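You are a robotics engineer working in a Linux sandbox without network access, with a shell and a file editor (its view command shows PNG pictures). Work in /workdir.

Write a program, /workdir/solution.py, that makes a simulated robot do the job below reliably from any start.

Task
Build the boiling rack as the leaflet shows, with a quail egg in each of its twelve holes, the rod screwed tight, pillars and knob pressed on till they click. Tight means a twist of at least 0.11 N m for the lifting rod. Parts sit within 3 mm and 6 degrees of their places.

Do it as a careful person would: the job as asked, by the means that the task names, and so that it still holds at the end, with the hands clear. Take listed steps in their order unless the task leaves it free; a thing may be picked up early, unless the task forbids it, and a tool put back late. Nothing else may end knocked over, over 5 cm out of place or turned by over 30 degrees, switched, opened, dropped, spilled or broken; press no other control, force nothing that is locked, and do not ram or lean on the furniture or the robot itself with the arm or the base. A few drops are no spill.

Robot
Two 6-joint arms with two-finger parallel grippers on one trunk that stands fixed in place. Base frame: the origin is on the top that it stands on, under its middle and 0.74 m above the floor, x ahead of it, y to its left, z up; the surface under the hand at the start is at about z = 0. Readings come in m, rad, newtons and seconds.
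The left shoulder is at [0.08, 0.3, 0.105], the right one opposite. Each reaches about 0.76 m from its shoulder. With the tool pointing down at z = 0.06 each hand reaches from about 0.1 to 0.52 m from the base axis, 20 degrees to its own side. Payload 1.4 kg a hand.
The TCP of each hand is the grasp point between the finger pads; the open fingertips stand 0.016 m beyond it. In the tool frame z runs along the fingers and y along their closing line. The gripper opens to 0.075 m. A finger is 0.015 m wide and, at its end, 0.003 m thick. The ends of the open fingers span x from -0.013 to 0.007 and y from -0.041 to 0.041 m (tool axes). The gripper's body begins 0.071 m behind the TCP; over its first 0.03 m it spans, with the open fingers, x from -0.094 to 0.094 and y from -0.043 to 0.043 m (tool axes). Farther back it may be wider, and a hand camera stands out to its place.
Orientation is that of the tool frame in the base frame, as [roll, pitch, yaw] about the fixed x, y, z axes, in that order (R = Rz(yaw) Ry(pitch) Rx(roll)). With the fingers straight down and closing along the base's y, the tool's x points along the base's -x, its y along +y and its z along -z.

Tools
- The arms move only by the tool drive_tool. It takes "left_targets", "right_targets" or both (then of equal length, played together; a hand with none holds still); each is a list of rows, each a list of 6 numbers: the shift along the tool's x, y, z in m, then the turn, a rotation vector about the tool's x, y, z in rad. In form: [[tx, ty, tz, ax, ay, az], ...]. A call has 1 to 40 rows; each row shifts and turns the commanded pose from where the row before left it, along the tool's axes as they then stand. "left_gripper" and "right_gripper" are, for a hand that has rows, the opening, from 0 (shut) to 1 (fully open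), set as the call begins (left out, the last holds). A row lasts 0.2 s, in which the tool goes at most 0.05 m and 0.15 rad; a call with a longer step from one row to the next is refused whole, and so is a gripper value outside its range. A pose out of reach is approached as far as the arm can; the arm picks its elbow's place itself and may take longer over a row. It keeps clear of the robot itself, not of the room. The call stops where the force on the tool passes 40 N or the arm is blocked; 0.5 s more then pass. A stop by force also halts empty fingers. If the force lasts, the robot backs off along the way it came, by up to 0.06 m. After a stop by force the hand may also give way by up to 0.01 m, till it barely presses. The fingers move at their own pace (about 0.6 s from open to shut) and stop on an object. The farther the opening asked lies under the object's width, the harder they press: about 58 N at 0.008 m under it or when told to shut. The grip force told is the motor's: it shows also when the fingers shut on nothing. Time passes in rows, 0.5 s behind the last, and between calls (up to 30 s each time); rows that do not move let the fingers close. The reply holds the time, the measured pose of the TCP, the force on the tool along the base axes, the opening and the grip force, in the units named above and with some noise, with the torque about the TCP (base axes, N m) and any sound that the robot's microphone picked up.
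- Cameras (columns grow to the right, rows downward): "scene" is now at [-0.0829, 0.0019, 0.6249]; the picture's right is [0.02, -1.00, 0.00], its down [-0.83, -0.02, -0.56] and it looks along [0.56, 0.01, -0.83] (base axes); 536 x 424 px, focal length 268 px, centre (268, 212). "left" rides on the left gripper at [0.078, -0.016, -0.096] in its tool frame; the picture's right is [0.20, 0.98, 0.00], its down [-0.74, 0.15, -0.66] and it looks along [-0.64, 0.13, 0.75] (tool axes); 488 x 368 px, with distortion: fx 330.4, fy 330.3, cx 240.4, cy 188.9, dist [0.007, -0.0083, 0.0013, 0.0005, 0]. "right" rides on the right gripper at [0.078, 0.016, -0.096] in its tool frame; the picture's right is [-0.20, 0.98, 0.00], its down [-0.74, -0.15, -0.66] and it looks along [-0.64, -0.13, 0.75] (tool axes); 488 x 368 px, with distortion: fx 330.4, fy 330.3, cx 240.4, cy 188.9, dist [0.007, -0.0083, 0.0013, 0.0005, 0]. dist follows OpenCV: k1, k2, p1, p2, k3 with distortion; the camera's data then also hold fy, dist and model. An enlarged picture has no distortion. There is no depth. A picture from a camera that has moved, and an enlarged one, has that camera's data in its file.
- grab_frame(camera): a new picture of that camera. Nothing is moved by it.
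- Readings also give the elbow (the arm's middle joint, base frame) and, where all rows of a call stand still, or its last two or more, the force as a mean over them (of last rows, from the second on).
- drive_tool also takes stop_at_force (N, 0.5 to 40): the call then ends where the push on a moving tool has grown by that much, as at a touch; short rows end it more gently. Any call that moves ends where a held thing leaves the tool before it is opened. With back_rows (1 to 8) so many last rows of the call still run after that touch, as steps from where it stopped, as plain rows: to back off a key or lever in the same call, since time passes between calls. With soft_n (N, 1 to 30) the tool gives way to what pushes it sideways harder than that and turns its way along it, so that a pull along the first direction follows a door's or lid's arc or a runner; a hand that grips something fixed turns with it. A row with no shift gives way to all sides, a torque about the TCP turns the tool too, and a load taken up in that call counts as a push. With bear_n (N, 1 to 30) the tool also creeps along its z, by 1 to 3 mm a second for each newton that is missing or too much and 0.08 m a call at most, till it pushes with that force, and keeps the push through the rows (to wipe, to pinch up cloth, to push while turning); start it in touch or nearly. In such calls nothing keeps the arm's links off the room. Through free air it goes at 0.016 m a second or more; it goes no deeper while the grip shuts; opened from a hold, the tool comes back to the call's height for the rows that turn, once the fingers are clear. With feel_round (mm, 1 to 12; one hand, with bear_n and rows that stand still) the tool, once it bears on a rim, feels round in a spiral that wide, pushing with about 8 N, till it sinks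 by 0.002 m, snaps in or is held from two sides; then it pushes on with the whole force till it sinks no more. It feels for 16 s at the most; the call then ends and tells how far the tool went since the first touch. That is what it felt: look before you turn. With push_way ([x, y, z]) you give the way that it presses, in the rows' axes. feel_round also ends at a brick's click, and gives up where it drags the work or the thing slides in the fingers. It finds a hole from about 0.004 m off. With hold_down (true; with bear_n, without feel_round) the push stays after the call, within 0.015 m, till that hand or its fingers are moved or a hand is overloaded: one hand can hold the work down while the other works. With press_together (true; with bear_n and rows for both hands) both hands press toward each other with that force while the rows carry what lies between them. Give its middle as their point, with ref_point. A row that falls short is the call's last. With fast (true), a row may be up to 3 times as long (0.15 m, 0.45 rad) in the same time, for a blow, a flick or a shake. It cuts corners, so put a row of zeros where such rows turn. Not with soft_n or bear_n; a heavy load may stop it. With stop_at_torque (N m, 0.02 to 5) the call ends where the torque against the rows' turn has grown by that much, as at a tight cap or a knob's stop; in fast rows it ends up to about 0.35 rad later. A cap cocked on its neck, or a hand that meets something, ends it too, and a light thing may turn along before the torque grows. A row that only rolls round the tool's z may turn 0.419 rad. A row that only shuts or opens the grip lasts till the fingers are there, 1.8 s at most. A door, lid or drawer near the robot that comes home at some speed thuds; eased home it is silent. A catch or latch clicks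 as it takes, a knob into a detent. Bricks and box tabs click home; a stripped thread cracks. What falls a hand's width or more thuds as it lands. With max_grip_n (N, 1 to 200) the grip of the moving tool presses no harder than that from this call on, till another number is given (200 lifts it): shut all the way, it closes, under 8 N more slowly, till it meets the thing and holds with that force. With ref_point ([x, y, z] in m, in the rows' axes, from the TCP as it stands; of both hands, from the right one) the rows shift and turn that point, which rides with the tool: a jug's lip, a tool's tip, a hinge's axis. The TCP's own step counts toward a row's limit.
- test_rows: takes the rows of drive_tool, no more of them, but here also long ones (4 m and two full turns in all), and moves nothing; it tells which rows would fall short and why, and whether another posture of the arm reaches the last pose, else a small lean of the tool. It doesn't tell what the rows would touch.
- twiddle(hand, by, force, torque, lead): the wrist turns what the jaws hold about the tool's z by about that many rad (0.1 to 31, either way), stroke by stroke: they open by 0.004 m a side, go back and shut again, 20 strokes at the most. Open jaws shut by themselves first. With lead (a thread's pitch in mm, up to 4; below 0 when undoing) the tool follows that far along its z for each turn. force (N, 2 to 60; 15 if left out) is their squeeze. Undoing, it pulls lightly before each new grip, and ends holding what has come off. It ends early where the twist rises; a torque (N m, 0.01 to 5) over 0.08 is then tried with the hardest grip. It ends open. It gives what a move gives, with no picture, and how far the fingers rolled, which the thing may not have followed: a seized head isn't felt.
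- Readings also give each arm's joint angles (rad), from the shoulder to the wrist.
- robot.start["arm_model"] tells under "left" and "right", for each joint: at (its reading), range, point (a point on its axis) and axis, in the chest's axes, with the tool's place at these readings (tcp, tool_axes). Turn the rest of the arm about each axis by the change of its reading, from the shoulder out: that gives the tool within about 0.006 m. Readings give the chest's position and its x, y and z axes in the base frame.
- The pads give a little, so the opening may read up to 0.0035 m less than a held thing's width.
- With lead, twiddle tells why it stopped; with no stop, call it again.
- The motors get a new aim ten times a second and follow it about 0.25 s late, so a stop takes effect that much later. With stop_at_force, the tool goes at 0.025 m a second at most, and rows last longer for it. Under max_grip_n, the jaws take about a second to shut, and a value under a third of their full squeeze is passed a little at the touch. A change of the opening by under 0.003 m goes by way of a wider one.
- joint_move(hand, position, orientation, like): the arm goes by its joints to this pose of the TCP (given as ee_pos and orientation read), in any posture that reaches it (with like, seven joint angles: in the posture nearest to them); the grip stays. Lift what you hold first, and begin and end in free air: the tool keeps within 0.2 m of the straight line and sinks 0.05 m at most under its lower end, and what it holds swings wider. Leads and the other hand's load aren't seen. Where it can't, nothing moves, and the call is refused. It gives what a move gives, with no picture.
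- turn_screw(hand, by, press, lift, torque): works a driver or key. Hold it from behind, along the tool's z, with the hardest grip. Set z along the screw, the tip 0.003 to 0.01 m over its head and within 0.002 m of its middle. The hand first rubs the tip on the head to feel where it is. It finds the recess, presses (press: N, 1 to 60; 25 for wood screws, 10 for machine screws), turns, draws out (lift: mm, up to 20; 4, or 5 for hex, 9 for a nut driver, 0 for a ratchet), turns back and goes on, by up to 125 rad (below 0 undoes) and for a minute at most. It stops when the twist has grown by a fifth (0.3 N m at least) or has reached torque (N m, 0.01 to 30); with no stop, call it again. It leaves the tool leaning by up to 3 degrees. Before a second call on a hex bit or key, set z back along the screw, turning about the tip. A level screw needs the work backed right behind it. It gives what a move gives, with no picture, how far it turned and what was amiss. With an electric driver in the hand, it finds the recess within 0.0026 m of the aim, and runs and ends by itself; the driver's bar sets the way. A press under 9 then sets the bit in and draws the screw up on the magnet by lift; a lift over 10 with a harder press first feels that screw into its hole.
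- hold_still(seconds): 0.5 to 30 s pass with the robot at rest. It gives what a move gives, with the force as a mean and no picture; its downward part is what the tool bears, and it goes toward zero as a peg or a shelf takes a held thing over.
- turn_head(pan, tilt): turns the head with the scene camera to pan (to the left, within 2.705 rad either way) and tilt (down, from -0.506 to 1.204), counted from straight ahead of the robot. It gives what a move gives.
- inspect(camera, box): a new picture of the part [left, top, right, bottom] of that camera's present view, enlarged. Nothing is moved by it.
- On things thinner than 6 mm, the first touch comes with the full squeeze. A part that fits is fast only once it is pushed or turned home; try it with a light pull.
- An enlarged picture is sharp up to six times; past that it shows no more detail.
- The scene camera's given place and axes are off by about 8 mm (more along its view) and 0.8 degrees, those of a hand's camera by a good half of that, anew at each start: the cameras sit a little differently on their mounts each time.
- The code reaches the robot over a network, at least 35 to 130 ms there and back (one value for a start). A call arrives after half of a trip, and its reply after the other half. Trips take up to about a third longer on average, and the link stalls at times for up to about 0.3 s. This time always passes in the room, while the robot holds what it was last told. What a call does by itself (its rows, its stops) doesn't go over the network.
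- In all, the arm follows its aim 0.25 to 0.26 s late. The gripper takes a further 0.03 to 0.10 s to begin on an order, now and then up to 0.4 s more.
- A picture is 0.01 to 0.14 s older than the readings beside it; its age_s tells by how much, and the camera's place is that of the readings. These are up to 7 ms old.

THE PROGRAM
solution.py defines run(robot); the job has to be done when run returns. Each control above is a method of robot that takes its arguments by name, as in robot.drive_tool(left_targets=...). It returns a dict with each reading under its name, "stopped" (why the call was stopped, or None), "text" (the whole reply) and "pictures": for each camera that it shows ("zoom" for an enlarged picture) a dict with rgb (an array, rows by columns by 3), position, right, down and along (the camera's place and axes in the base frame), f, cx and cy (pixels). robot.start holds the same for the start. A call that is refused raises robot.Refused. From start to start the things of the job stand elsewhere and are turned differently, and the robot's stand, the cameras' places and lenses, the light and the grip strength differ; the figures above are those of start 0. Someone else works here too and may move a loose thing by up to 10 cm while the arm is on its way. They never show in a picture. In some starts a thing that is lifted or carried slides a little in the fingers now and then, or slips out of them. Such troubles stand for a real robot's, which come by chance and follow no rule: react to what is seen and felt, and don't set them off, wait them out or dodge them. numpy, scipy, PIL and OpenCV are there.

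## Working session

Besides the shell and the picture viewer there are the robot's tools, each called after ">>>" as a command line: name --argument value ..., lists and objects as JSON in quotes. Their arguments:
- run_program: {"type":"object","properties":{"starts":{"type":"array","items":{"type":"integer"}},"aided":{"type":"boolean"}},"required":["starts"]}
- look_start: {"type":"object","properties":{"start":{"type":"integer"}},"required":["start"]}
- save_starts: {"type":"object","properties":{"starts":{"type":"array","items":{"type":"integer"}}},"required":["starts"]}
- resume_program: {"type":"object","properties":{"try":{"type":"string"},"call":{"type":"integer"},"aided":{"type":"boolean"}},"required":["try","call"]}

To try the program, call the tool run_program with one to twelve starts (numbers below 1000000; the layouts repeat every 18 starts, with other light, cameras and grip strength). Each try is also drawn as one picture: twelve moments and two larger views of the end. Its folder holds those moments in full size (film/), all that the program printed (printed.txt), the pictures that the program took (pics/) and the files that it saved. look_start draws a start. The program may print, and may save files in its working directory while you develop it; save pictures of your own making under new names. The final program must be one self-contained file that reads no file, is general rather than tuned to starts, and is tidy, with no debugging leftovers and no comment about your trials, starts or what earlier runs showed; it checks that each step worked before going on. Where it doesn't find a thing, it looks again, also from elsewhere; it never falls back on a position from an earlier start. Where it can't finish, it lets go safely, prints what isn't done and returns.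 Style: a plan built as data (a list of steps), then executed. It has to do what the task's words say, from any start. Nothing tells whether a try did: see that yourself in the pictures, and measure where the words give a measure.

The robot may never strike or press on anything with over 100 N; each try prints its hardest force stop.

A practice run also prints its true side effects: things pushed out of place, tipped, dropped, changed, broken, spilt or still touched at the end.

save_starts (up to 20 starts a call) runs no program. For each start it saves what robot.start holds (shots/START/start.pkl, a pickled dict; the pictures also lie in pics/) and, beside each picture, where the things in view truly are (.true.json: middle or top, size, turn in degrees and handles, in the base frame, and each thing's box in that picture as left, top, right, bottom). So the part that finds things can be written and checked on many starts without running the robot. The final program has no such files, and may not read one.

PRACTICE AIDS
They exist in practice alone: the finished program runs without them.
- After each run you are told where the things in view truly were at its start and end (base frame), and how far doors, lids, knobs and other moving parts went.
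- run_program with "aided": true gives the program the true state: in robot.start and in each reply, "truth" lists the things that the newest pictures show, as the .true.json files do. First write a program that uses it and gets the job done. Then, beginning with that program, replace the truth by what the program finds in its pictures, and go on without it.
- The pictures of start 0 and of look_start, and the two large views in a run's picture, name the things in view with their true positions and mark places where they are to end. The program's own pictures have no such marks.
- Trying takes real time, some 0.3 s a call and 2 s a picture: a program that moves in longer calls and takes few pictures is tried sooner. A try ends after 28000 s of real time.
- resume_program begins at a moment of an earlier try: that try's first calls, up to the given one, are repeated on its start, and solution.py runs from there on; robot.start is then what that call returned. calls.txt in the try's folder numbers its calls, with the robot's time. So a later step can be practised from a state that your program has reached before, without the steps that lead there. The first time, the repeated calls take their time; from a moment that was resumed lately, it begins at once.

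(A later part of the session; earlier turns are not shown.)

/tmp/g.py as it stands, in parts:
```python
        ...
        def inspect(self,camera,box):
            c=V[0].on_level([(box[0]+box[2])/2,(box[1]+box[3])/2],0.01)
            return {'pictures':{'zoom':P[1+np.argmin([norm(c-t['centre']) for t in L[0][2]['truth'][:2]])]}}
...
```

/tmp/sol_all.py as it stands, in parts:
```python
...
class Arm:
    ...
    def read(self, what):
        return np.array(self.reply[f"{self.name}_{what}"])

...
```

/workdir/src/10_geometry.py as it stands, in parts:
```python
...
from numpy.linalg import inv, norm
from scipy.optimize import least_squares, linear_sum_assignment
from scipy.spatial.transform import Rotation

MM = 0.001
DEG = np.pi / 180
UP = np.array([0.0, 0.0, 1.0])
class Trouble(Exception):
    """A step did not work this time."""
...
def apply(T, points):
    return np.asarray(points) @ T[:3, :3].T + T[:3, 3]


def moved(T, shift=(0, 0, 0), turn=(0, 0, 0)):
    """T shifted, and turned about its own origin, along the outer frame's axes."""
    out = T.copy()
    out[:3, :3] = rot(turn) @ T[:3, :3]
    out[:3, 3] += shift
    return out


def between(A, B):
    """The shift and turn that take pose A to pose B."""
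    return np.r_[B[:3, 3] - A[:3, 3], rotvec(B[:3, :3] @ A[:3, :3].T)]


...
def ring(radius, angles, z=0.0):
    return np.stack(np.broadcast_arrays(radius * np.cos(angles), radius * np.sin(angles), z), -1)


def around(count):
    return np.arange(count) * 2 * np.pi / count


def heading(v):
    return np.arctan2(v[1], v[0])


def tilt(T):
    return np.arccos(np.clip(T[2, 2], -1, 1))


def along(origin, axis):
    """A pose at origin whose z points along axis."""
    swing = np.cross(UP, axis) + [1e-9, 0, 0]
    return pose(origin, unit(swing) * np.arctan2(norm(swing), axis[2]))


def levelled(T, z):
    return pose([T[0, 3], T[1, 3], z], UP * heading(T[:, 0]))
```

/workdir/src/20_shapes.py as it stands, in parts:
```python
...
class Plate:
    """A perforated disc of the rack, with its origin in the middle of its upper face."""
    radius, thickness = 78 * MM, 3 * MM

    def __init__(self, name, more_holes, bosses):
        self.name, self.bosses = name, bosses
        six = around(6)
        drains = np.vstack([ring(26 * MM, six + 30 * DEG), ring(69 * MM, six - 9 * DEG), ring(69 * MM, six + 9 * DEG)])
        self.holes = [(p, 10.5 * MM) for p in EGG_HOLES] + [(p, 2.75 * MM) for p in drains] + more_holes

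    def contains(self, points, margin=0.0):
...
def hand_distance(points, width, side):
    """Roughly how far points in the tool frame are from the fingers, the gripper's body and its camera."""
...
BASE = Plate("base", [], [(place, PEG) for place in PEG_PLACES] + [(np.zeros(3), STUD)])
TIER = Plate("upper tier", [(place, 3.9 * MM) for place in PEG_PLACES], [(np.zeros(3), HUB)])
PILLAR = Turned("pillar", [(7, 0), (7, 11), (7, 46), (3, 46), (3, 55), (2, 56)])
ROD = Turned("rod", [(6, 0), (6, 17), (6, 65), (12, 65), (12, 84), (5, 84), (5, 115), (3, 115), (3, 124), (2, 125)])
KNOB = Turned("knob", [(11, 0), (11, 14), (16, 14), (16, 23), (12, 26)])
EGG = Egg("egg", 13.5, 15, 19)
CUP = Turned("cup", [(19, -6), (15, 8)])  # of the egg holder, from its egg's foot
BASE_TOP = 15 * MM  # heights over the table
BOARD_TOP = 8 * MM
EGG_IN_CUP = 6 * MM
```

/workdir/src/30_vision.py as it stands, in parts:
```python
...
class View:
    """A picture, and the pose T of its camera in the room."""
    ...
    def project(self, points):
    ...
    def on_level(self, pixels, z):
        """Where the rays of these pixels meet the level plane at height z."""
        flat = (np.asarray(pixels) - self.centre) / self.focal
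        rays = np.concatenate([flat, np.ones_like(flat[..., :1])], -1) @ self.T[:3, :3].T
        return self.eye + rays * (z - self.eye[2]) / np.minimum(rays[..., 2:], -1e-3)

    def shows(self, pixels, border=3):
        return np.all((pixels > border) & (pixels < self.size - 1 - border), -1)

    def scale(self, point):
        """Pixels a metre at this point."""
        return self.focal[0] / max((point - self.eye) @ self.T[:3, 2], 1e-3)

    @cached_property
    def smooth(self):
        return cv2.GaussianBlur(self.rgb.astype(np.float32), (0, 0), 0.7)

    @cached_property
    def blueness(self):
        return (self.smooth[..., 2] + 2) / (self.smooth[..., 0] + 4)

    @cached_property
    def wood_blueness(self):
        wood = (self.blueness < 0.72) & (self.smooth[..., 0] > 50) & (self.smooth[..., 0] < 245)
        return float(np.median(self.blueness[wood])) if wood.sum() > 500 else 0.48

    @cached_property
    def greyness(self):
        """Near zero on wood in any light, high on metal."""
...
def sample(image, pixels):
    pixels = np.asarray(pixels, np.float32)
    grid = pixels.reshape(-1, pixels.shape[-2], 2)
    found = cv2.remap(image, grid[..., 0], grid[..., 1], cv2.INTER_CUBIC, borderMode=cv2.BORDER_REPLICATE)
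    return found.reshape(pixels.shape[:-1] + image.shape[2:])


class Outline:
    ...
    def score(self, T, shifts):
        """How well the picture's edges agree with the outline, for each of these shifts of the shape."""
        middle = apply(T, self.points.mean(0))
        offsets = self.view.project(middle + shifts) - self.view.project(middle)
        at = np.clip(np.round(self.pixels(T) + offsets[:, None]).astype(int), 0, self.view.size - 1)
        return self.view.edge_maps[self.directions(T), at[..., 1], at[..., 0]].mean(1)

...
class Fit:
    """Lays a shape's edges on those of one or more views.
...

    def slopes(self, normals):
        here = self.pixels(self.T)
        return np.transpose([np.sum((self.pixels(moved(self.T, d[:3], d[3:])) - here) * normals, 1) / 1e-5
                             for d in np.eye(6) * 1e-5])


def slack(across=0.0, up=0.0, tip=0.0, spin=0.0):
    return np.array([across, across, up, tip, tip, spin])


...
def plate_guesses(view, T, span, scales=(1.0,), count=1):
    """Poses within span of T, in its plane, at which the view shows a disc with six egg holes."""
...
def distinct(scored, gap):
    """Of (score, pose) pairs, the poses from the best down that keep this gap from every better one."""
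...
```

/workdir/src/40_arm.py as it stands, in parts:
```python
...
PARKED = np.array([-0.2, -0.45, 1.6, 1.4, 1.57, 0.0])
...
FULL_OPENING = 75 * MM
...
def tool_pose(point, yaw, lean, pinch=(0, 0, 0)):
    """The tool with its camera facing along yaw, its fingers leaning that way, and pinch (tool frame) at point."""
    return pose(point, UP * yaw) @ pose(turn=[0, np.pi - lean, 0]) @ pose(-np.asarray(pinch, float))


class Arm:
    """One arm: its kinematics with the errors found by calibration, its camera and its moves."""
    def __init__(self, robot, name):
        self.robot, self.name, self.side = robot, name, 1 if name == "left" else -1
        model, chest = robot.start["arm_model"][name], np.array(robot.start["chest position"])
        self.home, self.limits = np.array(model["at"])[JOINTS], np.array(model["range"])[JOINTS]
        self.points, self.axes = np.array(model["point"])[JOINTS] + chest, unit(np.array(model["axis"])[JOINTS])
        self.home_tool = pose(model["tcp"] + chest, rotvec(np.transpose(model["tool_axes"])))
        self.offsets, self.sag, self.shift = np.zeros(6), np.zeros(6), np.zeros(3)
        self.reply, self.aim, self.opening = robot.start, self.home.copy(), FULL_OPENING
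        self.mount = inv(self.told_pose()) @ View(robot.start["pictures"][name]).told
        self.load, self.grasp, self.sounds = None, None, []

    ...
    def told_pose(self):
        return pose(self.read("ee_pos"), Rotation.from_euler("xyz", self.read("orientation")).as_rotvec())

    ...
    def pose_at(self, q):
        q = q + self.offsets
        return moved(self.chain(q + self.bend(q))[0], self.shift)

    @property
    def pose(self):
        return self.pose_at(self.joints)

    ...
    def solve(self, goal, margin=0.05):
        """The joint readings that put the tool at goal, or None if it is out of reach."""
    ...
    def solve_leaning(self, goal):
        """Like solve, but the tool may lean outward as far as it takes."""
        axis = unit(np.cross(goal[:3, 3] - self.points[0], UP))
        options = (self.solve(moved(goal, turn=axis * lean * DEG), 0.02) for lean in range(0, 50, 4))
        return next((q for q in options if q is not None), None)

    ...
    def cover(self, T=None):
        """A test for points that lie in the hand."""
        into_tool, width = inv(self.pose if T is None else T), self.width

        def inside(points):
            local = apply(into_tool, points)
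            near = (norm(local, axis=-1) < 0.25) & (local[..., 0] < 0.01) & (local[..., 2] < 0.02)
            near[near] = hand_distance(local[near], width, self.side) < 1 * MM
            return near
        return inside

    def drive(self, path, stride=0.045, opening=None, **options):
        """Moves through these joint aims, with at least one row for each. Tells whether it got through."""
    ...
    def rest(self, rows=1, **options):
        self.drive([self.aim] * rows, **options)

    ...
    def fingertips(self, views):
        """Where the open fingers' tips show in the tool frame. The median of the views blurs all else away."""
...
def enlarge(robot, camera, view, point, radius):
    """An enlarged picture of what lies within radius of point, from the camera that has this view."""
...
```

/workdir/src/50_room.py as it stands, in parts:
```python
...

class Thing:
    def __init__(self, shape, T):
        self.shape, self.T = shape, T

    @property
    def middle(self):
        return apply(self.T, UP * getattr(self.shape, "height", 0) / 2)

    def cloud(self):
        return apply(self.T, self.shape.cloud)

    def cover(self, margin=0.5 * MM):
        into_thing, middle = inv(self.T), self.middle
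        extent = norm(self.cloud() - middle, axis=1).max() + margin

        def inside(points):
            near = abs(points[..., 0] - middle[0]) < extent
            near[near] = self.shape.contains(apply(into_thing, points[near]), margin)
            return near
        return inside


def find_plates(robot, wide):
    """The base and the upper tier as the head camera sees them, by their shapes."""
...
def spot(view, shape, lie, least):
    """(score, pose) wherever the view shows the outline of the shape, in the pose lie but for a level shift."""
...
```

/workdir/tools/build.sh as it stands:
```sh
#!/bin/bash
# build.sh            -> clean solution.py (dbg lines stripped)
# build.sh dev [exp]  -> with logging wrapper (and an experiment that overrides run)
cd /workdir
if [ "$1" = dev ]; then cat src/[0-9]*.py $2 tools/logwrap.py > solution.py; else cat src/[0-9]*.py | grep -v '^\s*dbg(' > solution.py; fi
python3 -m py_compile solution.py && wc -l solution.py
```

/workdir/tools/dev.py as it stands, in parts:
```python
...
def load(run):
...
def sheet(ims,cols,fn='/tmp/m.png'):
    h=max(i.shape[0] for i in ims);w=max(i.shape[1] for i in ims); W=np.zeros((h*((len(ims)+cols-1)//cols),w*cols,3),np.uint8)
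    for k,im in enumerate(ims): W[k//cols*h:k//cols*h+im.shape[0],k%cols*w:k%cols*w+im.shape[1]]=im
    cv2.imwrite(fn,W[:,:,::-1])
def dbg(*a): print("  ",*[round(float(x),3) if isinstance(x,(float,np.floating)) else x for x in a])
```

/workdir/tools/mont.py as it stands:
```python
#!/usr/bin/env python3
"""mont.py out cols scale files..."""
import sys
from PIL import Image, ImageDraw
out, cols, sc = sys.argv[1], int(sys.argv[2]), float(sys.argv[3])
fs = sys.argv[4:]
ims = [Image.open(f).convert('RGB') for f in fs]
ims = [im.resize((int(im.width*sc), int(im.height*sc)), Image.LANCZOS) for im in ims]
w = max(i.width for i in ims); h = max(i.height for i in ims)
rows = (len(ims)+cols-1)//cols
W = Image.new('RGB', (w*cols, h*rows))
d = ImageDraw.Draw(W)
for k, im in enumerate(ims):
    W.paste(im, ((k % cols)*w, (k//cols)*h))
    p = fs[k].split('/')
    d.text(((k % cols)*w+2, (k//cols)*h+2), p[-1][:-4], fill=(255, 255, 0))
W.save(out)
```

View /tmp/m.png

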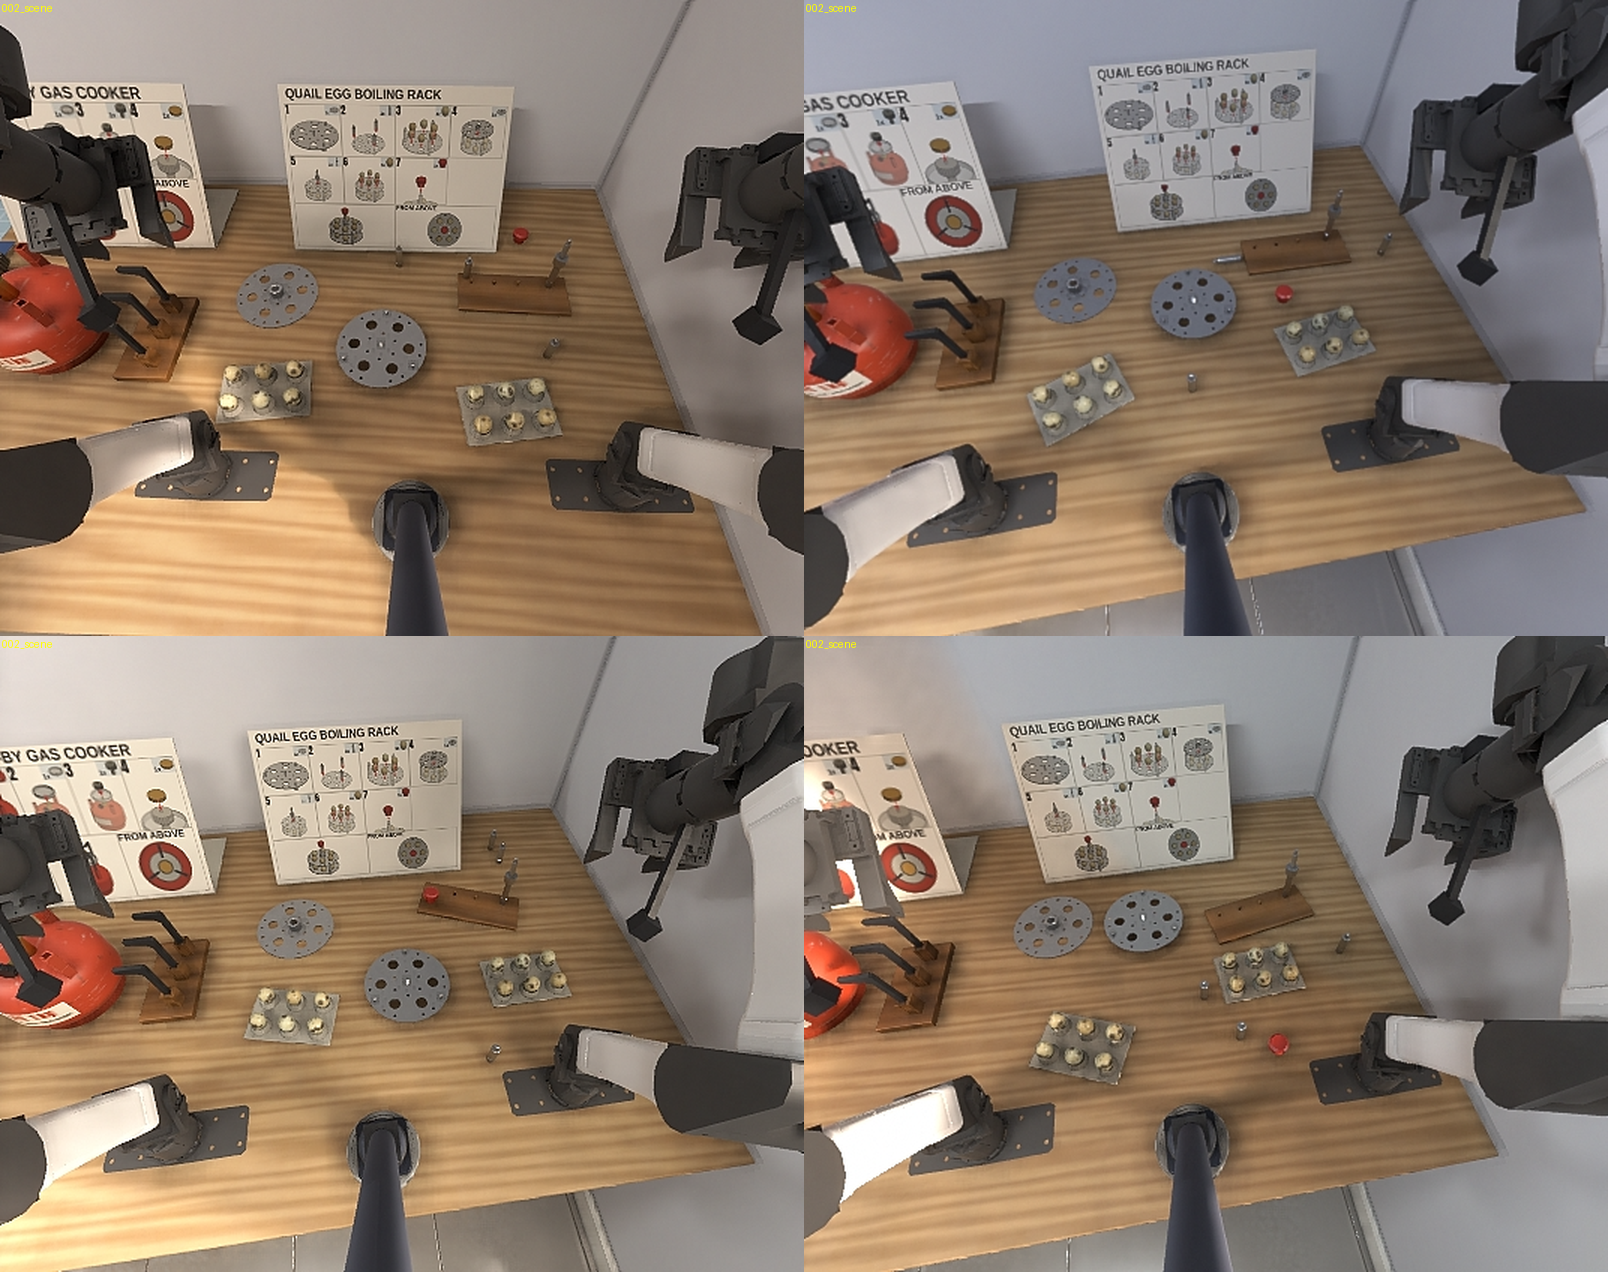

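```bash
cd /workdir && python3 tools/mont.py /tmp/m.png 3 1.0 shots/5/pics/*scene.png shots/5/pics/*left.png shots/5/pics/*right.png runs/005_start0/pics/{004,008,011}_zoom.png; cat shots/5/pics/*left*.true.json | head -c 1500
```

```text
{"time_s": 0.0, "things": [{"name": "egg rack base", "centre": [0.345, -0.244, 0.016], "size": [0.156, 0.154, 0.031], "yaw": -94.0, "tilt": 0, "foot_top_z": [0.0, 0.031]}, {"name": "upper egg tier", "centre": [0.433, -0.02, 0.01], "size": [0.156, 0.154, 0.02], "yaw": -89.0, "tilt": 0, "foot_top_z": [0.0, 0.02], "box": [-9, 124, 11, 200]}, {"name": "fresh quail egg", "centre": [0.147, -0.037, 0.023], "size": [0.034, 0.027, 0.027], "yaw": 94.0, "tilt": 90, "foot_top_z": [0.006, 0.04]}, {"name": "fresh quail egg", "centre": [0.189, -0.064, 0.023], "size": [0.034, 0.027, 0.027], "yaw": 106.0, "tilt": 90, "foot_top_z": [0.006, 0.04]}, {"name": "fresh quail egg", "centre": [0.12, -0.079, 0.023], "size": [0.034, 0.027, 0.027], "yaw": 17.0, "tilt": 90, "foot_top_z": [0.006, 0.04]}, {"name": "fresh quail egg", "centre": [0.162, -0.106, 0.023], "size": [0.034, 0.027, 0.027], "yaw": 150.0, "tilt": 90, "foot_top_z": [0.006, 0.04]}, {"name": "fresh quail egg", "centre": [0.093, -0.121, 0.023], "size": [0.034, 0.027, 0.027], "yaw": -27.0, "tilt": 90, "foot_top_z": [0.006, 0.04]}, {"name": "fresh quail egg", "centre": [0.136, -0.148, 0.023], "size": [0.034, 0.027, 0.027], "yaw": -179.0, "tilt": 90, "foot_top_z": [0.006, 0.04]}, {"name": "fresh quail egg", "centre": [0.158, -0.421, 0.023], "size": [0.034, 0.027, 0.027], "yaw": 6.0, "tilt": 90, "foot_top_z": [0.006, 0.04]}, {"name": "fresh quail egg", "centre": [0.207, -0.412, 0.023], "size": [0.034, 0.027, 0.027], "yaw": 12.0, "tilt": 90, "f
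```

View /tmp/m.png

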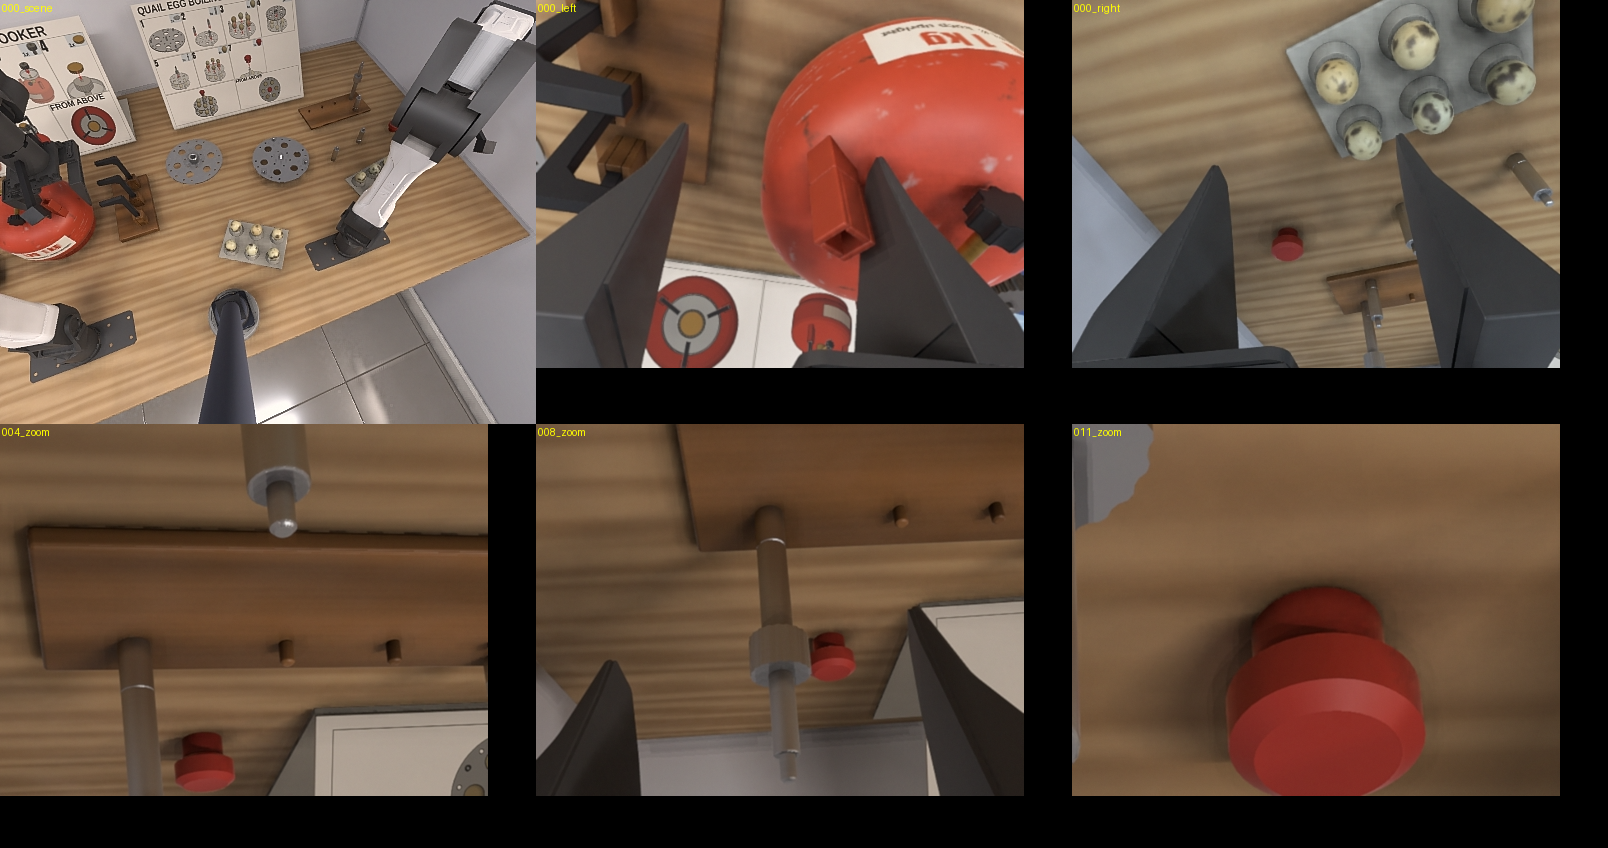

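```bash
cd /workdir && python3 - <<'E'
import re
p='src/30_vision.py'; s=open(p).read()
s=s.replace('''    @cached_property
    def greyness(self):''','''    @cached_property
    def wood(self):
        red, green = self.smooth[..., 0], self.smooth[..., 1]
        plain = (self.blueness < self.wood_blueness + 0.14) & (green > 0.5 * red) & (red > 35)
        return (plain | (red > 245) & (green > 170) & (self.blueness < 0.85)).astype(np.float32)

    @cached_property
    def greyness(self):''')
open(p,'w').write(s)
E
cat > /tmp/t1.py <<'E'
exec(open('/workdir/tools/dev.py').read())
ims=[]
for s in (0,1,3,14):
    L,P=load(f'004_start{s}'); v=View(P[0]); im=v.rgb.copy(); im[v.wood>0]//=3; ims.append(im)
for s in (5,7,9,11,16):
    st=pickle.load(open(f'/workdir/shots/{s}/start.pkl','rb')); v=View(st['pictures']['scene']); im=v.rgb.copy(); im[v.wood>0]//=3; ims.append(im)
sheet(ims,3)
E
python3 /tmp/t1.py
```

```text
(no output)
```

View /tmp/m.png

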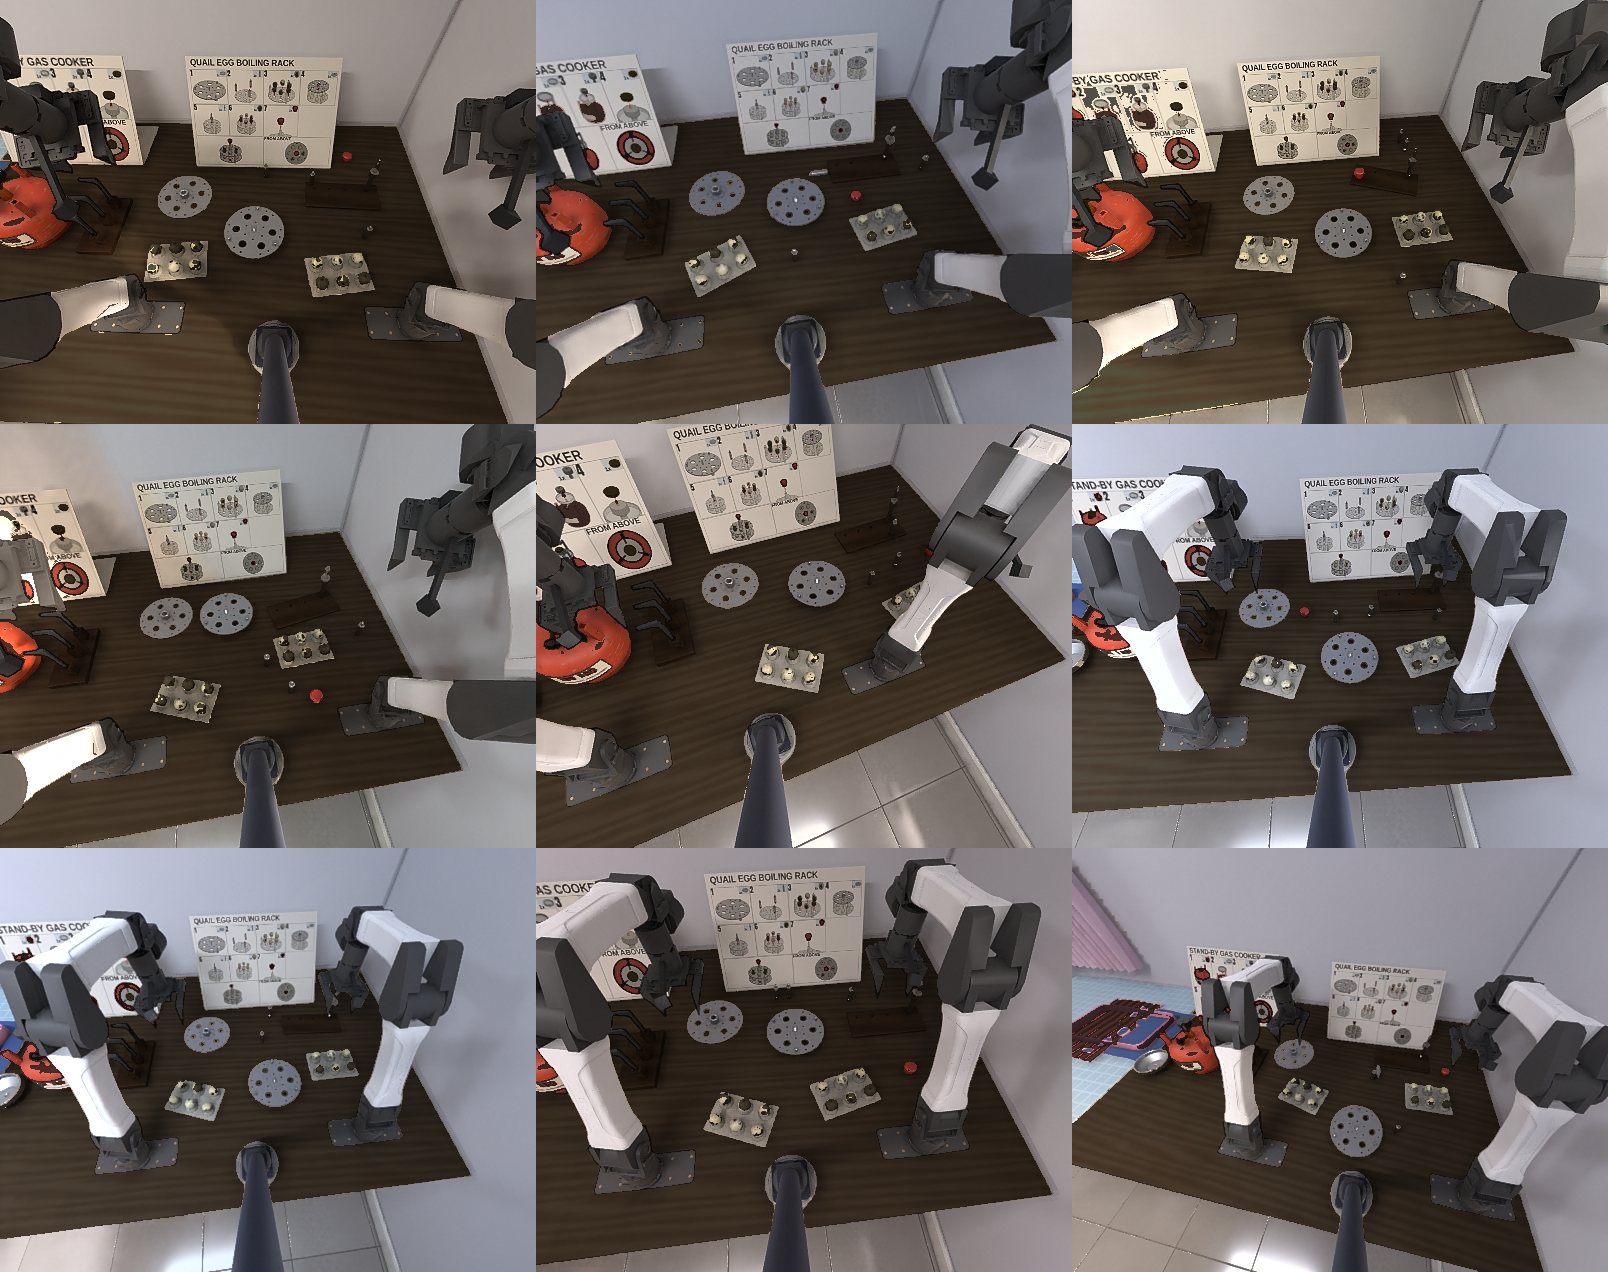

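```bash
cd /workdir && cat >> src/50_room.py <<'E'
def looks_like(view, shape, T):
    """Whether the colours on and around a thing at T suit this shape."""
    red, green, blue = np.percentile(sample(view.smooth, view.project(apply(T, ring(
        0.6 * shape.radius, around(16), 0.75 * shape.height)))), 65, axis=0)
    ground = view.project(ring(shape.radius + 9 * MM, around(24)) + T[:3, 3])
    if shape is EGG:
        return 0.75 * red < green and blue < (view.wood_blueness + 0.38) * red and red > 70
    on_wood = sample(view.wood, ground).mean() > 0.3
    return on_wood and ((green < 0.5 * red) if shape is KNOB else (green > 0.55 * red and red > 45))


def lying(shape, bearing):
    """The pose of a part that has fallen over toward this bearing."""
    return along(UP * shape.radius, ring(1, bearing))


class Room:
    """What is known of the table: the parts, and the places where something else may stand."""
    BEARINGS = np.arange(-100, 101) * DEG
    WANTED = {PILLAR: 3, ROD: 1, KNOB: 1, EGG: 12}

    def __init__(self, robot):
        self.robot = robot
        self.arms = [Arm(robot, "left"), Arm(robot, "right")]
        self.things, self.base, self.tier = [], None, None
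        self.wide, self.wood, self.horizon, self.clutter = None, 0, None, None

    def look(self, point, radius):
        return enlarge(self.robot, "scene", self.wide, point, radius)

    def all_of(self, shape):
        return [thing for thing in self.things if thing.shape is shape]

    def loose(self, shape):
        return [thing for thing in self.all_of(shape) if not thing.carrier]

    def missing(self):
        return [shape for shape, count in self.WANTED.items() if len(self.all_of(shape)) < count]

    def near(self, point, radius, but=()):
        return [t for t in self.things if t not in but and norm((t.middle - point)[:2]) < radius + t.shape.radius]

    def covers(self, point, but=()):
        """Tests for all that may hide something at this point."""
        cups = [Thing(CUP, egg.T) for egg in self.near(point, 0.06) if egg.in_cup]
        return [thing.cover() for thing in self.near(point, 0.13, but) + cups] + [arm.cover() for arm in self.arms]

    def level(self):
        """Finds both plates, and sets the head camera's pose right by the base, which stands level."""
        wide = View(self.robot.grab_frame(camera="scene")["pictures"]["scene"])
        plates = find_plates(self.robot, wide)
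        if len(plates) < 2:
            raise Trouble("the rack's two plates aren't both in sight")
        correction = levelled(plates[BASE], BASE_TOP) @ inv(plates[BASE])
        self.wide, wide.T = wide, correction @ wide.T
        self.base = Thing(BASE, correction @ plates[BASE])
        self.tier = Thing(TIER, levelled(correction @ plates[TIER], Plate.thickness))
        self.things = [self.base, self.tier]

    def map_table(self):
        """Notes how far the bare table is seen to reach, and where unknown things stand on it."""
        self.wide = wide = View(self.robot.grab_frame(camera="scene")["pictures"]["scene"], self.wide.T)
        _, labels, stats, _ = cv2.connectedComponentsWithStats(
            cv2.morphologyEx(wide.wood, cv2.MORPH_OPEN, np.ones((5, 5))).astype(np.uint8))
        self.wood = np.maximum(self.wood, labels == 1 + np.argmax(stats[1:, cv2.CC_STAT_AREA])).astype(np.float32)
        spans = np.arange(0.1, 1.2, 0.004)
        rays = wide.eye * [1, 1, 0] + ring(spans, self.BEARINGS[:, None])
        self.horizon = median_filter(((sample(self.wood, wide.project(rays)) > 0.5) * spans).max(1), 5)

    def beyond(self, points):
        """How far points lie past the end of the bare table, where a leaflet or a wall begins."""
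        offset = np.moveaxis(points - self.wide.eye, -1, 0)
        return np.hypot(*offset[:2]) - np.interp(heading(offset), self.BEARINGS, self.horizon)

    def ground(self):
        return self.wide.on_level(np.moveaxis(np.indices(self.wood.shape)[::-1], 0, -1), 0.0)

    def map_clutter(self):
        ground = self.ground()
        unknown = (self.wood < 0.5) & (self.beyond(ground) < -0.01)
        for thing in self.things:
            shadow = self.wide.on_level(self.wide.project(thing.middle), 0.0)
            unknown &= norm(ground - shadow, axis=-1) > max(thing.shape.radius + 0.02, 1.5 * thing.middle[2] + 0.04)
        self.clutter = cv2.GaussianBlur(unknown.astype(np.float32), (0, 0), 5)

    def risk(self, points):
        """A measure for how far these points stray among things that were not measured."""
        low = np.clip((0.17 - points[:, 2]) / 0.04, 0, 1)
        past = np.maximum(self.beyond(points) + 0.015 - 0.1 * points[:, 2], 0)
        return past.max() / 0.01 + 2 * (low * sample(self.clutter, self.wide.project(points))).max()

    def tiles(self):
        """Enlarged pictures that together show all of the table within the arms' reach."""
        ground, size = self.ground(), self.wide.size * self.wide.focal[0] / 950
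        reach = np.min([norm(ground - arm.points[0], axis=-1) for arm in self.arms], 0)
        todo = (self.wide.wood > 0.5) & (self.beyond(ground) < 0) & (reach < 0.66) & (ground[..., 0] > 0.06)
        corners = np.argwhere(todo)[:, ::-1]
        low, high = np.maximum(corners.min(0) - [0, 0.15 * size[1]], 0), corners.max(0) - size
        xs, ys = (np.linspace(a, max(a, b), int(max(b - a, 0) / (0.8 * s)) + 2) for a, b, s in zip(low, high, size))
        boxes = [np.round([x, y, x + size[0], y + size[1]]).astype(int).tolist() for x in xs for y in ys]
        return [View(self.robot.inspect(camera="scene", box=box)["pictures"]["zoom"], self.wide.T)
                for box in boxes if todo[box[1]:box[3], box[0]:box[2]].mean() > 0.04]

    def search(self):
        """Looks the table over for the parts that aren't known yet: standing ones first, then fallen ones."""
        self.map_table()
        tiles = self.tiles()
        for shape in self.missing():
            self.confirm(tiles, shape, [pose(UP * {EGG: EGG_IN_CUP, ROD: BOARD_TOP}.get(shape, 0))])
        for shape in self.missing():
            self.confirm(tiles, shape, [lying(shape, bearing) for bearing in around(8 if shape is EGG else 24)])

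    def confirm(self, tiles, shape, lies):
        """Takes a closer look at each place where the shape seems to lie so, and notes those where it does."""
        least = {EGG: 0.3, KNOB: 0.25}.get(shape, 0.2)
        seen = [(score, T) for view in tiles for lie in lies for score, T in spot(view, shape, lie, least)
                if self.beyond(T[:3, 3]) < 0.012 and looks_like(view, shape, T)]
        fresh = [T for T in distinct(seen, 0.025) if not self.near(Thing(shape, T).middle, 0.9 * shape.radius)]
        wanted, found = self.WANTED[shape] - len(self.all_of(shape)), []
        for T in fresh[:wanted + 4]:
            thing = Thing(shape, T)
            view = self.look(thing.middle, 0.7 * shape.height)
            covers = self.covers(thing.middle) + [Thing(CUP, T).cover()] * thing.in_cup
            fit = Fit([view], shape, T, slack(5 * MM, spin=0.2 * (tilt(T) > 1)), covers)
            dbg("candidate", shape.name, fit.T[:3, 3] * 1000, "score", max(s for s, U in seen if U is T), "share", fit.share, fit.count, "agree", fit.agreement())
            if fit.share > 0.5 and fit.agreement() > least:
                found.append((fit.share + fit.agreement(), fit.T))
        self.things += [Thing(shape, T) for T in distinct(found, 1.8 * shape.radius)[:wanted]]

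    def obstacles(self, but=()):
        """Points on all that is known to stand on the table."""
        clouds = [thing.cloud() for thing in self.things if thing not in but]
        return np.vstack(clouds + [apply(egg.T, CUP.cloud) for egg in self.things if egg.in_cup])


E
python3 - <<'E'
p='/workdir/src/50_room.py'; s=open(p).read()
s=s.replace('''class Thing:
    def __init__(self, shape, T):
        self.shape, self.T = shape, T

''','''class Thing:
    """A part at the pose T. Once it has a carrier (a plate or an arm), it moves with that."""

    def __init__(self, shape, T):
        self.shape, self.carrier, self.local = shape, None, T

    @property
    def T(self):
        return self.carrier.T @ self.local if self.carrier else self.local

    @T.setter
    def T(self, T):
        self.local = inv(self.carrier.T) @ T if self.carrier else T

    def attach(self, carrier):
        T, self.carrier = self.T, carrier
        self.T = T

    @property
    def in_cup(self):
        return bool(self.shape is EGG and not self.carrier and tilt(self.T) < 1)

''').replace('getattr(self.shape, "height", 0)','self.shape.height')
open(p,'w').write(s)
p='/workdir/src/20_shapes.py'; s=open(p).read()
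s=s.replace("radius, thickness = 78 * MM, 3 * MM","radius, thickness, height = 78 * MM, 3 * MM, 0.0")
open(p,'w').write(s)
p='/workdir/src/10_geometry.py'; s=open(p).read()
s=s.replace("from scipy.optimize","from scipy.ndimage import median_filter\nfrom scipy.optimize").replace("from scipy.spatial.transform","from scipy.spatial import cKDTree\nfrom scipy.spatial.transform")
open(p,'w').write(s)
p='/workdir/src/30_vision.py'; s=open(p).read()
s=s.replace('''    def slopes(self, normals):''','''    def agreement(self):
        return float(np.mean([outline.score(self.T, np.zeros((1, 3))) for outline in self.outlines] or [0]))

    def slopes(self, normals):''')
open(p,'w').write(s)
p='/workdir/src/40_arm.py'; s=open(p).read()
s=s.replace("def pose(self):","def T(self):").replace("self.pose if T is None","self.T if T is None").replace("self.load, self.grasp, self.sounds = None, None, []","self.load, self.sounds = None, []")
open(p,'w').write(s)
E
cat > src/60_moves.py <<'E'
# ---------------------------------------------------------------- getting about

HAND_CORNERS = np.array([[x, side * y, z] for side in (-1, 1) for x, y, z in [
    (6, 25, 16), (-38, 35, -20), (-97, 45, -55), (-90, 45, -95), (8, 45, -65), (-80, 25, -170), (45, 25, -105),
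    (100, 35, -92), (110, 30, -115)]]) * MM


def clearance(arm, T, width, cloud):
    """How near the hand at T comes to the cloud's points, to the table or to the robot's own posts."""
    corners = apply(T, HAND_CORNERS[HAND_CORNERS[:, 2] < 0])
    posts = np.array([arm.points[0], arm.points[0] * [1, -1, 1], arm.points[0] * [0.3, 0, 1]])
    gap = min(corners[:, 2].min() - 0.008, norm((corners[:, None] - posts)[..., :2], axis=-1).min() - 0.055)
    near = cloud[norm(cloud - T[:3, 3], axis=1) < 0.24]
    return hand_distance(apply(inv(T), near), width, arm.side).min(initial=gap)


def travel(room, arm, q, opening=None):
    """Takes the arm to these joint readings by the shortest way that clears everything."""
    cloud = room.obstacles(but=[arm.load])
    tree = cKDTree(cloud)
    carried = apply(arm.load.local, arm.load.shape.cloud) if arm.load else np.zeros((1, 3))
    width = max(arm.width, opening or 0)

    def trouble_at(joints):
        T = arm.pose_at(joints)
        gap = min(clearance(arm, T, width, cloud), tree.query(apply(T, carried))[0].min())
        return gap, room.risk(apply(T, np.vstack([HAND_CORNERS, carried[::15]]))), T[:3, 3]

    def via(joints, height, reach):
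        T = arm.pose_at(joints)
        inward = (arm.points[0] - T[:3, 3]) * [1, 1, 0] * max(1 - reach / arm.reach(T[:3, 3]), 0)
        return arm.solve_leaning(moved(T, inward + UP * max(height - T[2, 3], 0)))

    ends, options = [trouble_at(arm.aim), trouble_at(q)], []
    for height, reach in [(0, 1)] + [(h, r) for h in (0.1, 0.14, 0.18, 0.22, 0.27) for r in (1, 0.4, 0.32)]:
        path = [via(arm.aim, height, 1), via(arm.aim, height, reach), via(q, height, reach), via(q, height, 1)]
        path = [arm.aim] + [p for p in path if p is not None] + [q]
        path = [a for a, b in zip(path, path[1:]) if abs(a - b).max() > 0.01] + [q]
        cost = 0.0
        for a, b in zip(path, path[1:]):
            for joints in np.linspace(a, b, int(abs(a - b).max() / 0.06) + 2)[1:]:
                gap, risk, at = trouble_at(joints)
                wanted = min(0.025, *(end_gap + 0.15 * norm((at - end_at)[:2]) for end_gap, _, end_at in ends))
                cost = max(cost, (wanted - gap) / 0.003, risk - max(end[1] for end in ends))
        options.append((cost, path))
        if cost < 0.7:
            break
    cost, path = min(options, key=lambda option: option[0])
    dbg("travel", arm.name, "option", len(options), "cost", cost) if cost > 0.7 else None
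    if not arm.drive(path[1:] or path, opening=opening):
        raise Trouble(f"the {arm.name} arm was stopped on its way")


def park(room, arm):
    if abs(arm.aim - PARKED).max() > 0.05:
        travel(room, arm, PARKED)


def sight_plate(room, arm, plate, view, rough=False):
    """Sets the pose of the hand camera's view right by the plate's holes. Tells whether it could."""
    covers = room.covers(plate.middle, but=[plate])
    guess = plate.T
    if rough:
        guess = plate_guesses(view, guess, 0.07, (0.9, 0.95, 1, 1.05, 1.1))[0]
        guess = Fit([view], plate.shape, guess, slack(0.03, 0.03, 0.12, 0.12), covers, 6 * MM).T
    guess = Fit([view], plate.shape, guess, slack(0.01, 0.01, 0.03, 0.03), covers, 5 * MM).T
    fit = Fit([view], plate.shape, guess, slack(0.01, 0.01, 0.03, 0.03), covers, 1.5 * MM)
    dbg("sight", plate.shape.name, "share", fit.share, fit.count, between(plate.T, fit.T) * [1e3, 1e3, 1e3, 57.3, 57.3, 57.3])
    if fit.share < 0.5 or fit.count < 60:
        return False
    view.T = plate.T @ inv(fit.T) @ view.T
    return True


def viewpoints(room, arm, count):
    """Postures, as unlike each other as may be, in which the hand's camera sees a plate from a safe height."""
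    cloud, chance, found = room.obstacles(), np.random.default_rng(0), []
    for plate in [room.base, room.base, room.tier] * 250:
        yaw = heading(plate.middle - arm.points[0]) + chance.uniform(-1.6, 1.6)
        T = tool_pose([0, 0, 0], yaw, chance.uniform(-0.1, 0.6)) @ pose(turn=[chance.uniform(-0.3, 0.3), 0, 0])
        ahead = np.array([chance.uniform(-0.2, 0.2), chance.uniform(-0.25, -0.15), 1]) * chance.uniform(0.2, 0.3)
        T = moved(T, plate.middle - apply(T @ arm.mount, ahead))
        if T[2, 3] > 0.085 and room.risk(apply(T, HAND_CORNERS)) < 0.3 and clearance(arm, T, FULL_OPENING, cloud) > 0.05:
            q = arm.solve(T, 0.1)
            found += [] if q is None else [(q, plate)]
    chosen = found[:1]
    while len(chosen) < min(count, len(found)):
        chosen.append(max(found, key=lambda f: min(norm((f[0] - c[0]) * [2, 2, 1.5, 1, 2, 0.6]) for c in chosen)))
    dbg("viewpoints", arm.name, len(found))
    return sorted(chosen, key=lambda c: c[0][5])


def calibrate(room, arm):
    """Finds the arm's errors from where its camera truly is, by the plates, in several postures."""
    sightings, views = [], []
    for q, plate in viewpoints(room, arm, 10):
        travel(room, arm, q, FULL_OPENING)
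        arm.rest()
        views.append(arm.look())
        if sight_plate(room, arm, plate, views[-1], rough=True):
            sightings.append((arm.joints, views[-1].T))
    park(room, arm)
    if len(sightings) < 6:
        raise Trouble(f"the {arm.name} hand's camera doesn't find the plates")
    misfit = arm.calibrate(sightings, views)
    dbg("calibrated", arm.name, "misfit", misfit, "off", arm.offsets / DEG, "sag", arm.sag, "shift", arm.shift / MM, "mount", arm.mount[:3, 3] / MM)


E
cat > exp/e3.py <<'E'
def run(robot):
    room = Room(robot)
    for arm in room.arms:
        arm.drive([arm.aim + [0, -0.15, -0.05, 0, 0, 0], PARKED])
    room.level()
    room.search()
    room.map_clutter()
    dbg("missing", [s.name for s in room.missing()])
    dbg_save(room)
    for arm in room.arms:
        try: calibrate(room, arm)
        except Trouble as e: dbg(e)
    dbg_save(room)
E
cat >> tools/logwrap.py <<'E'
import io as _io, base64 as _b64, zlib as _zlib
_SHAPES = {k: v for k, v in list(globals().items()) if isinstance(v, (Turned, Plate))}
_CLASSES = {k: v for k, v in list(globals().items()) if isinstance(v, type) and v.__module__ == Room.__module__}
class _P(_pickle.Pickler):
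    def persistent_id(self, o):
        if isinstance(o, _Logged): return "robot"
        if isinstance(o, (Turned, Plate)): return next(k for k, v in _SHAPES.items() if v is o)
        if isinstance(o, type) and _CLASSES.get(o.__name__) is o: return o.__name__
def dbg_save(room, extra=None):
    for k in ("smooth", "blueness", "greyness", "edge_maps", "wood"): room.wide.__dict__.pop(k, None)
    f = _io.BytesIO(); _P(f).dump((room, extra))
    open(f"state_{len(_R.log) - 1}.bin", "wb").write(_zlib.compress(f.getvalue()))
E
cat >> tools/dev.py <<'E'
import zlib,io
class FakeRobot:
    def __init__(s,start): s.start=start
def state(run,call=None):
    fs=sorted(glob.glob(f'/workdir/runs/{run}/**/state_*.bin',recursive=True),key=lambda f:int(f.split('_')[-1][:-4]))
    f=[f for f in fs if call is None or int(f.split('_')[-1][:-4])<=call][-1]
    L=pickle.load(open(f'/workdir/runs/{run}/log.pkl','rb')); rb=FakeRobot(L[0][2])
    class U(pickle.Unpickler):
        def persistent_load(s,k): return rb if k=='robot' else globals()[k]
    return U(io.BytesIO(zlib.decompress(open(f,'rb').read()))).load()[0]
class Replay:
    """plays the logged replies back in order, so that the program can be rerun offline"""
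    class Refused(Exception): pass
    def __init__(s,run,first=0):
        s.L,P=load(run); s.start=s.L[0][2]; s.i=first; it=iter(P)
        for name,k,r,*_ in s.L[1:]:
            for c in r['pictures']: r['pictures'][c]=next(it)
    def __getattr__(s,name):
        def call(**k):
            s.i+=1
            if s.i>=len(s.L) or s.L[s.i][0]!=name: raise SystemExit(f'replay ends at {s.i}: {name}')
            return s.L[s.i][2]
        return call
def dbg_save(*a): pass
E
cat > /tmp/t2.py <<'E'
exec(open('/workdir/tools/dev.py').read())
import time
L,P=load('004_start0')
rb=FakeRobot(L[0][2])
for n in ('left','right'):
    a=Arm(rb,n)
    print(between(a.T,a.told_pose()),a.mount[:3,3])
    t=time.time(); ok=0
    for yaw in np.arange(-1.8,1.81,0.3):
        G=tool_pose([0.3,0.2*a.side,0.05],yaw-0.39*a.side,0.2); q=a.solve(G); print(q)
    print((time.time()-t)/13)
    views=[View(p) for p in P if p['cam']==n and not p['zoom']][:14]
    print(a.fingertips(views)*1000)
E
python3 /tmp/t2.py
```

```text
Traceback (most recent call last):
  File "/tmp/t2.py", line 6, in <module>
    a=Arm(rb,n)
  File "/tmp/sol_all.py", line 490, in __init__
    self.mount = inv(self.told_pose()) @ View(robot.start["pictures"][name]).told
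                                         ~~~~^^^^^^^^^^^^^^^^^^^^^^^^^^^^^^^
  File "/tmp/sol_all.py", line 245, in __init__
    self.rgb = picture["rgb"]
               ~~~~~~~^^^^^^^
KeyError: 'rgb'
```

```bash
cd /workdir && sed -i "s#rb=FakeRobot(L\[0\]\[2\])#rb=FakeRobot(pickle.load(open('/workdir/shots/0/start.pkl','rb')))#" /tmp/t2.py && python3 /tmp/t2.py
```

```text
[ 0.    -0.    -0.     0.     0.002 -0.001] [ 0.078 -0.017 -0.096]
[ 0.433 -0.002  2.109  1.072  1.374 -1.761]
[ 0.433 -0.008  2.114  1.012  1.372 -1.454]
[ 0.43  -0.012  2.12   0.953  1.388 -1.152]
[ 0.424 -0.016  2.125  0.902  1.419 -0.856]
[ 0.416 -0.019  2.129  0.862  1.463 -0.565]
[ 0.406 -0.02   2.132  0.838  1.515 -0.279]
[ 0.395 -0.021  2.133  0.829  1.572  0.005]
[ 0.384 -0.02   2.132  0.838  1.628  0.288]
[ 0.374 -0.019  2.129  0.863  1.68   0.574]
[ 0.365 -0.016  2.125  0.904  1.724  0.865]
[ 0.359 -0.012  2.12   0.955  1.755  1.162]
[ 0.356 -0.007  2.114  1.014  1.77   1.464]
[ 0.357 -0.002  2.109  1.074  1.767  1.771]
0.001622951947725736
[ 2.197  3.909 15.629]
[ 0.    -0.    -0.     0.001  0.001  0.   ] [ 0.078  0.016 -0.096]
[ 0.357 -0.002  2.109  1.075  1.767  1.771]
[ 0.356 -0.008  2.114  1.014  1.77   1.464]
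[ 0.359 -0.013  2.12   0.956  1.755  1.162]
[ 0.365 -0.017  2.125  0.904  1.724  0.865]
[ 0.373 -0.019  2.129  0.864  1.68   0.574]
[ 0.383 -0.021  2.132  0.838  1.628  0.288]
[ 0.394 -0.021  2.133  0.83   1.572  0.004]
[ 0.405 -0.021  2.132  0.838  1.515 -0.279]
[ 0.416 -0.019  2.129  0.863  1.463 -0.565]
[ 0.424 -0.017  2.125  0.902  1.419 -0.856]
[ 0.43  -0.013  2.12   0.954  1.388 -1.152]
[ 0.433 -0.008  2.114  1.012  1.372 -1.454]
[ 0.433 -0.002  2.108  1.073  1.374 -1.761]
0.0011806854834923376
[ 7.306 -2.121  9.718]
```

```bash
cd /workdir && tools/build.sh dev exp/e3.py
```

```text
1060 solution.py
```

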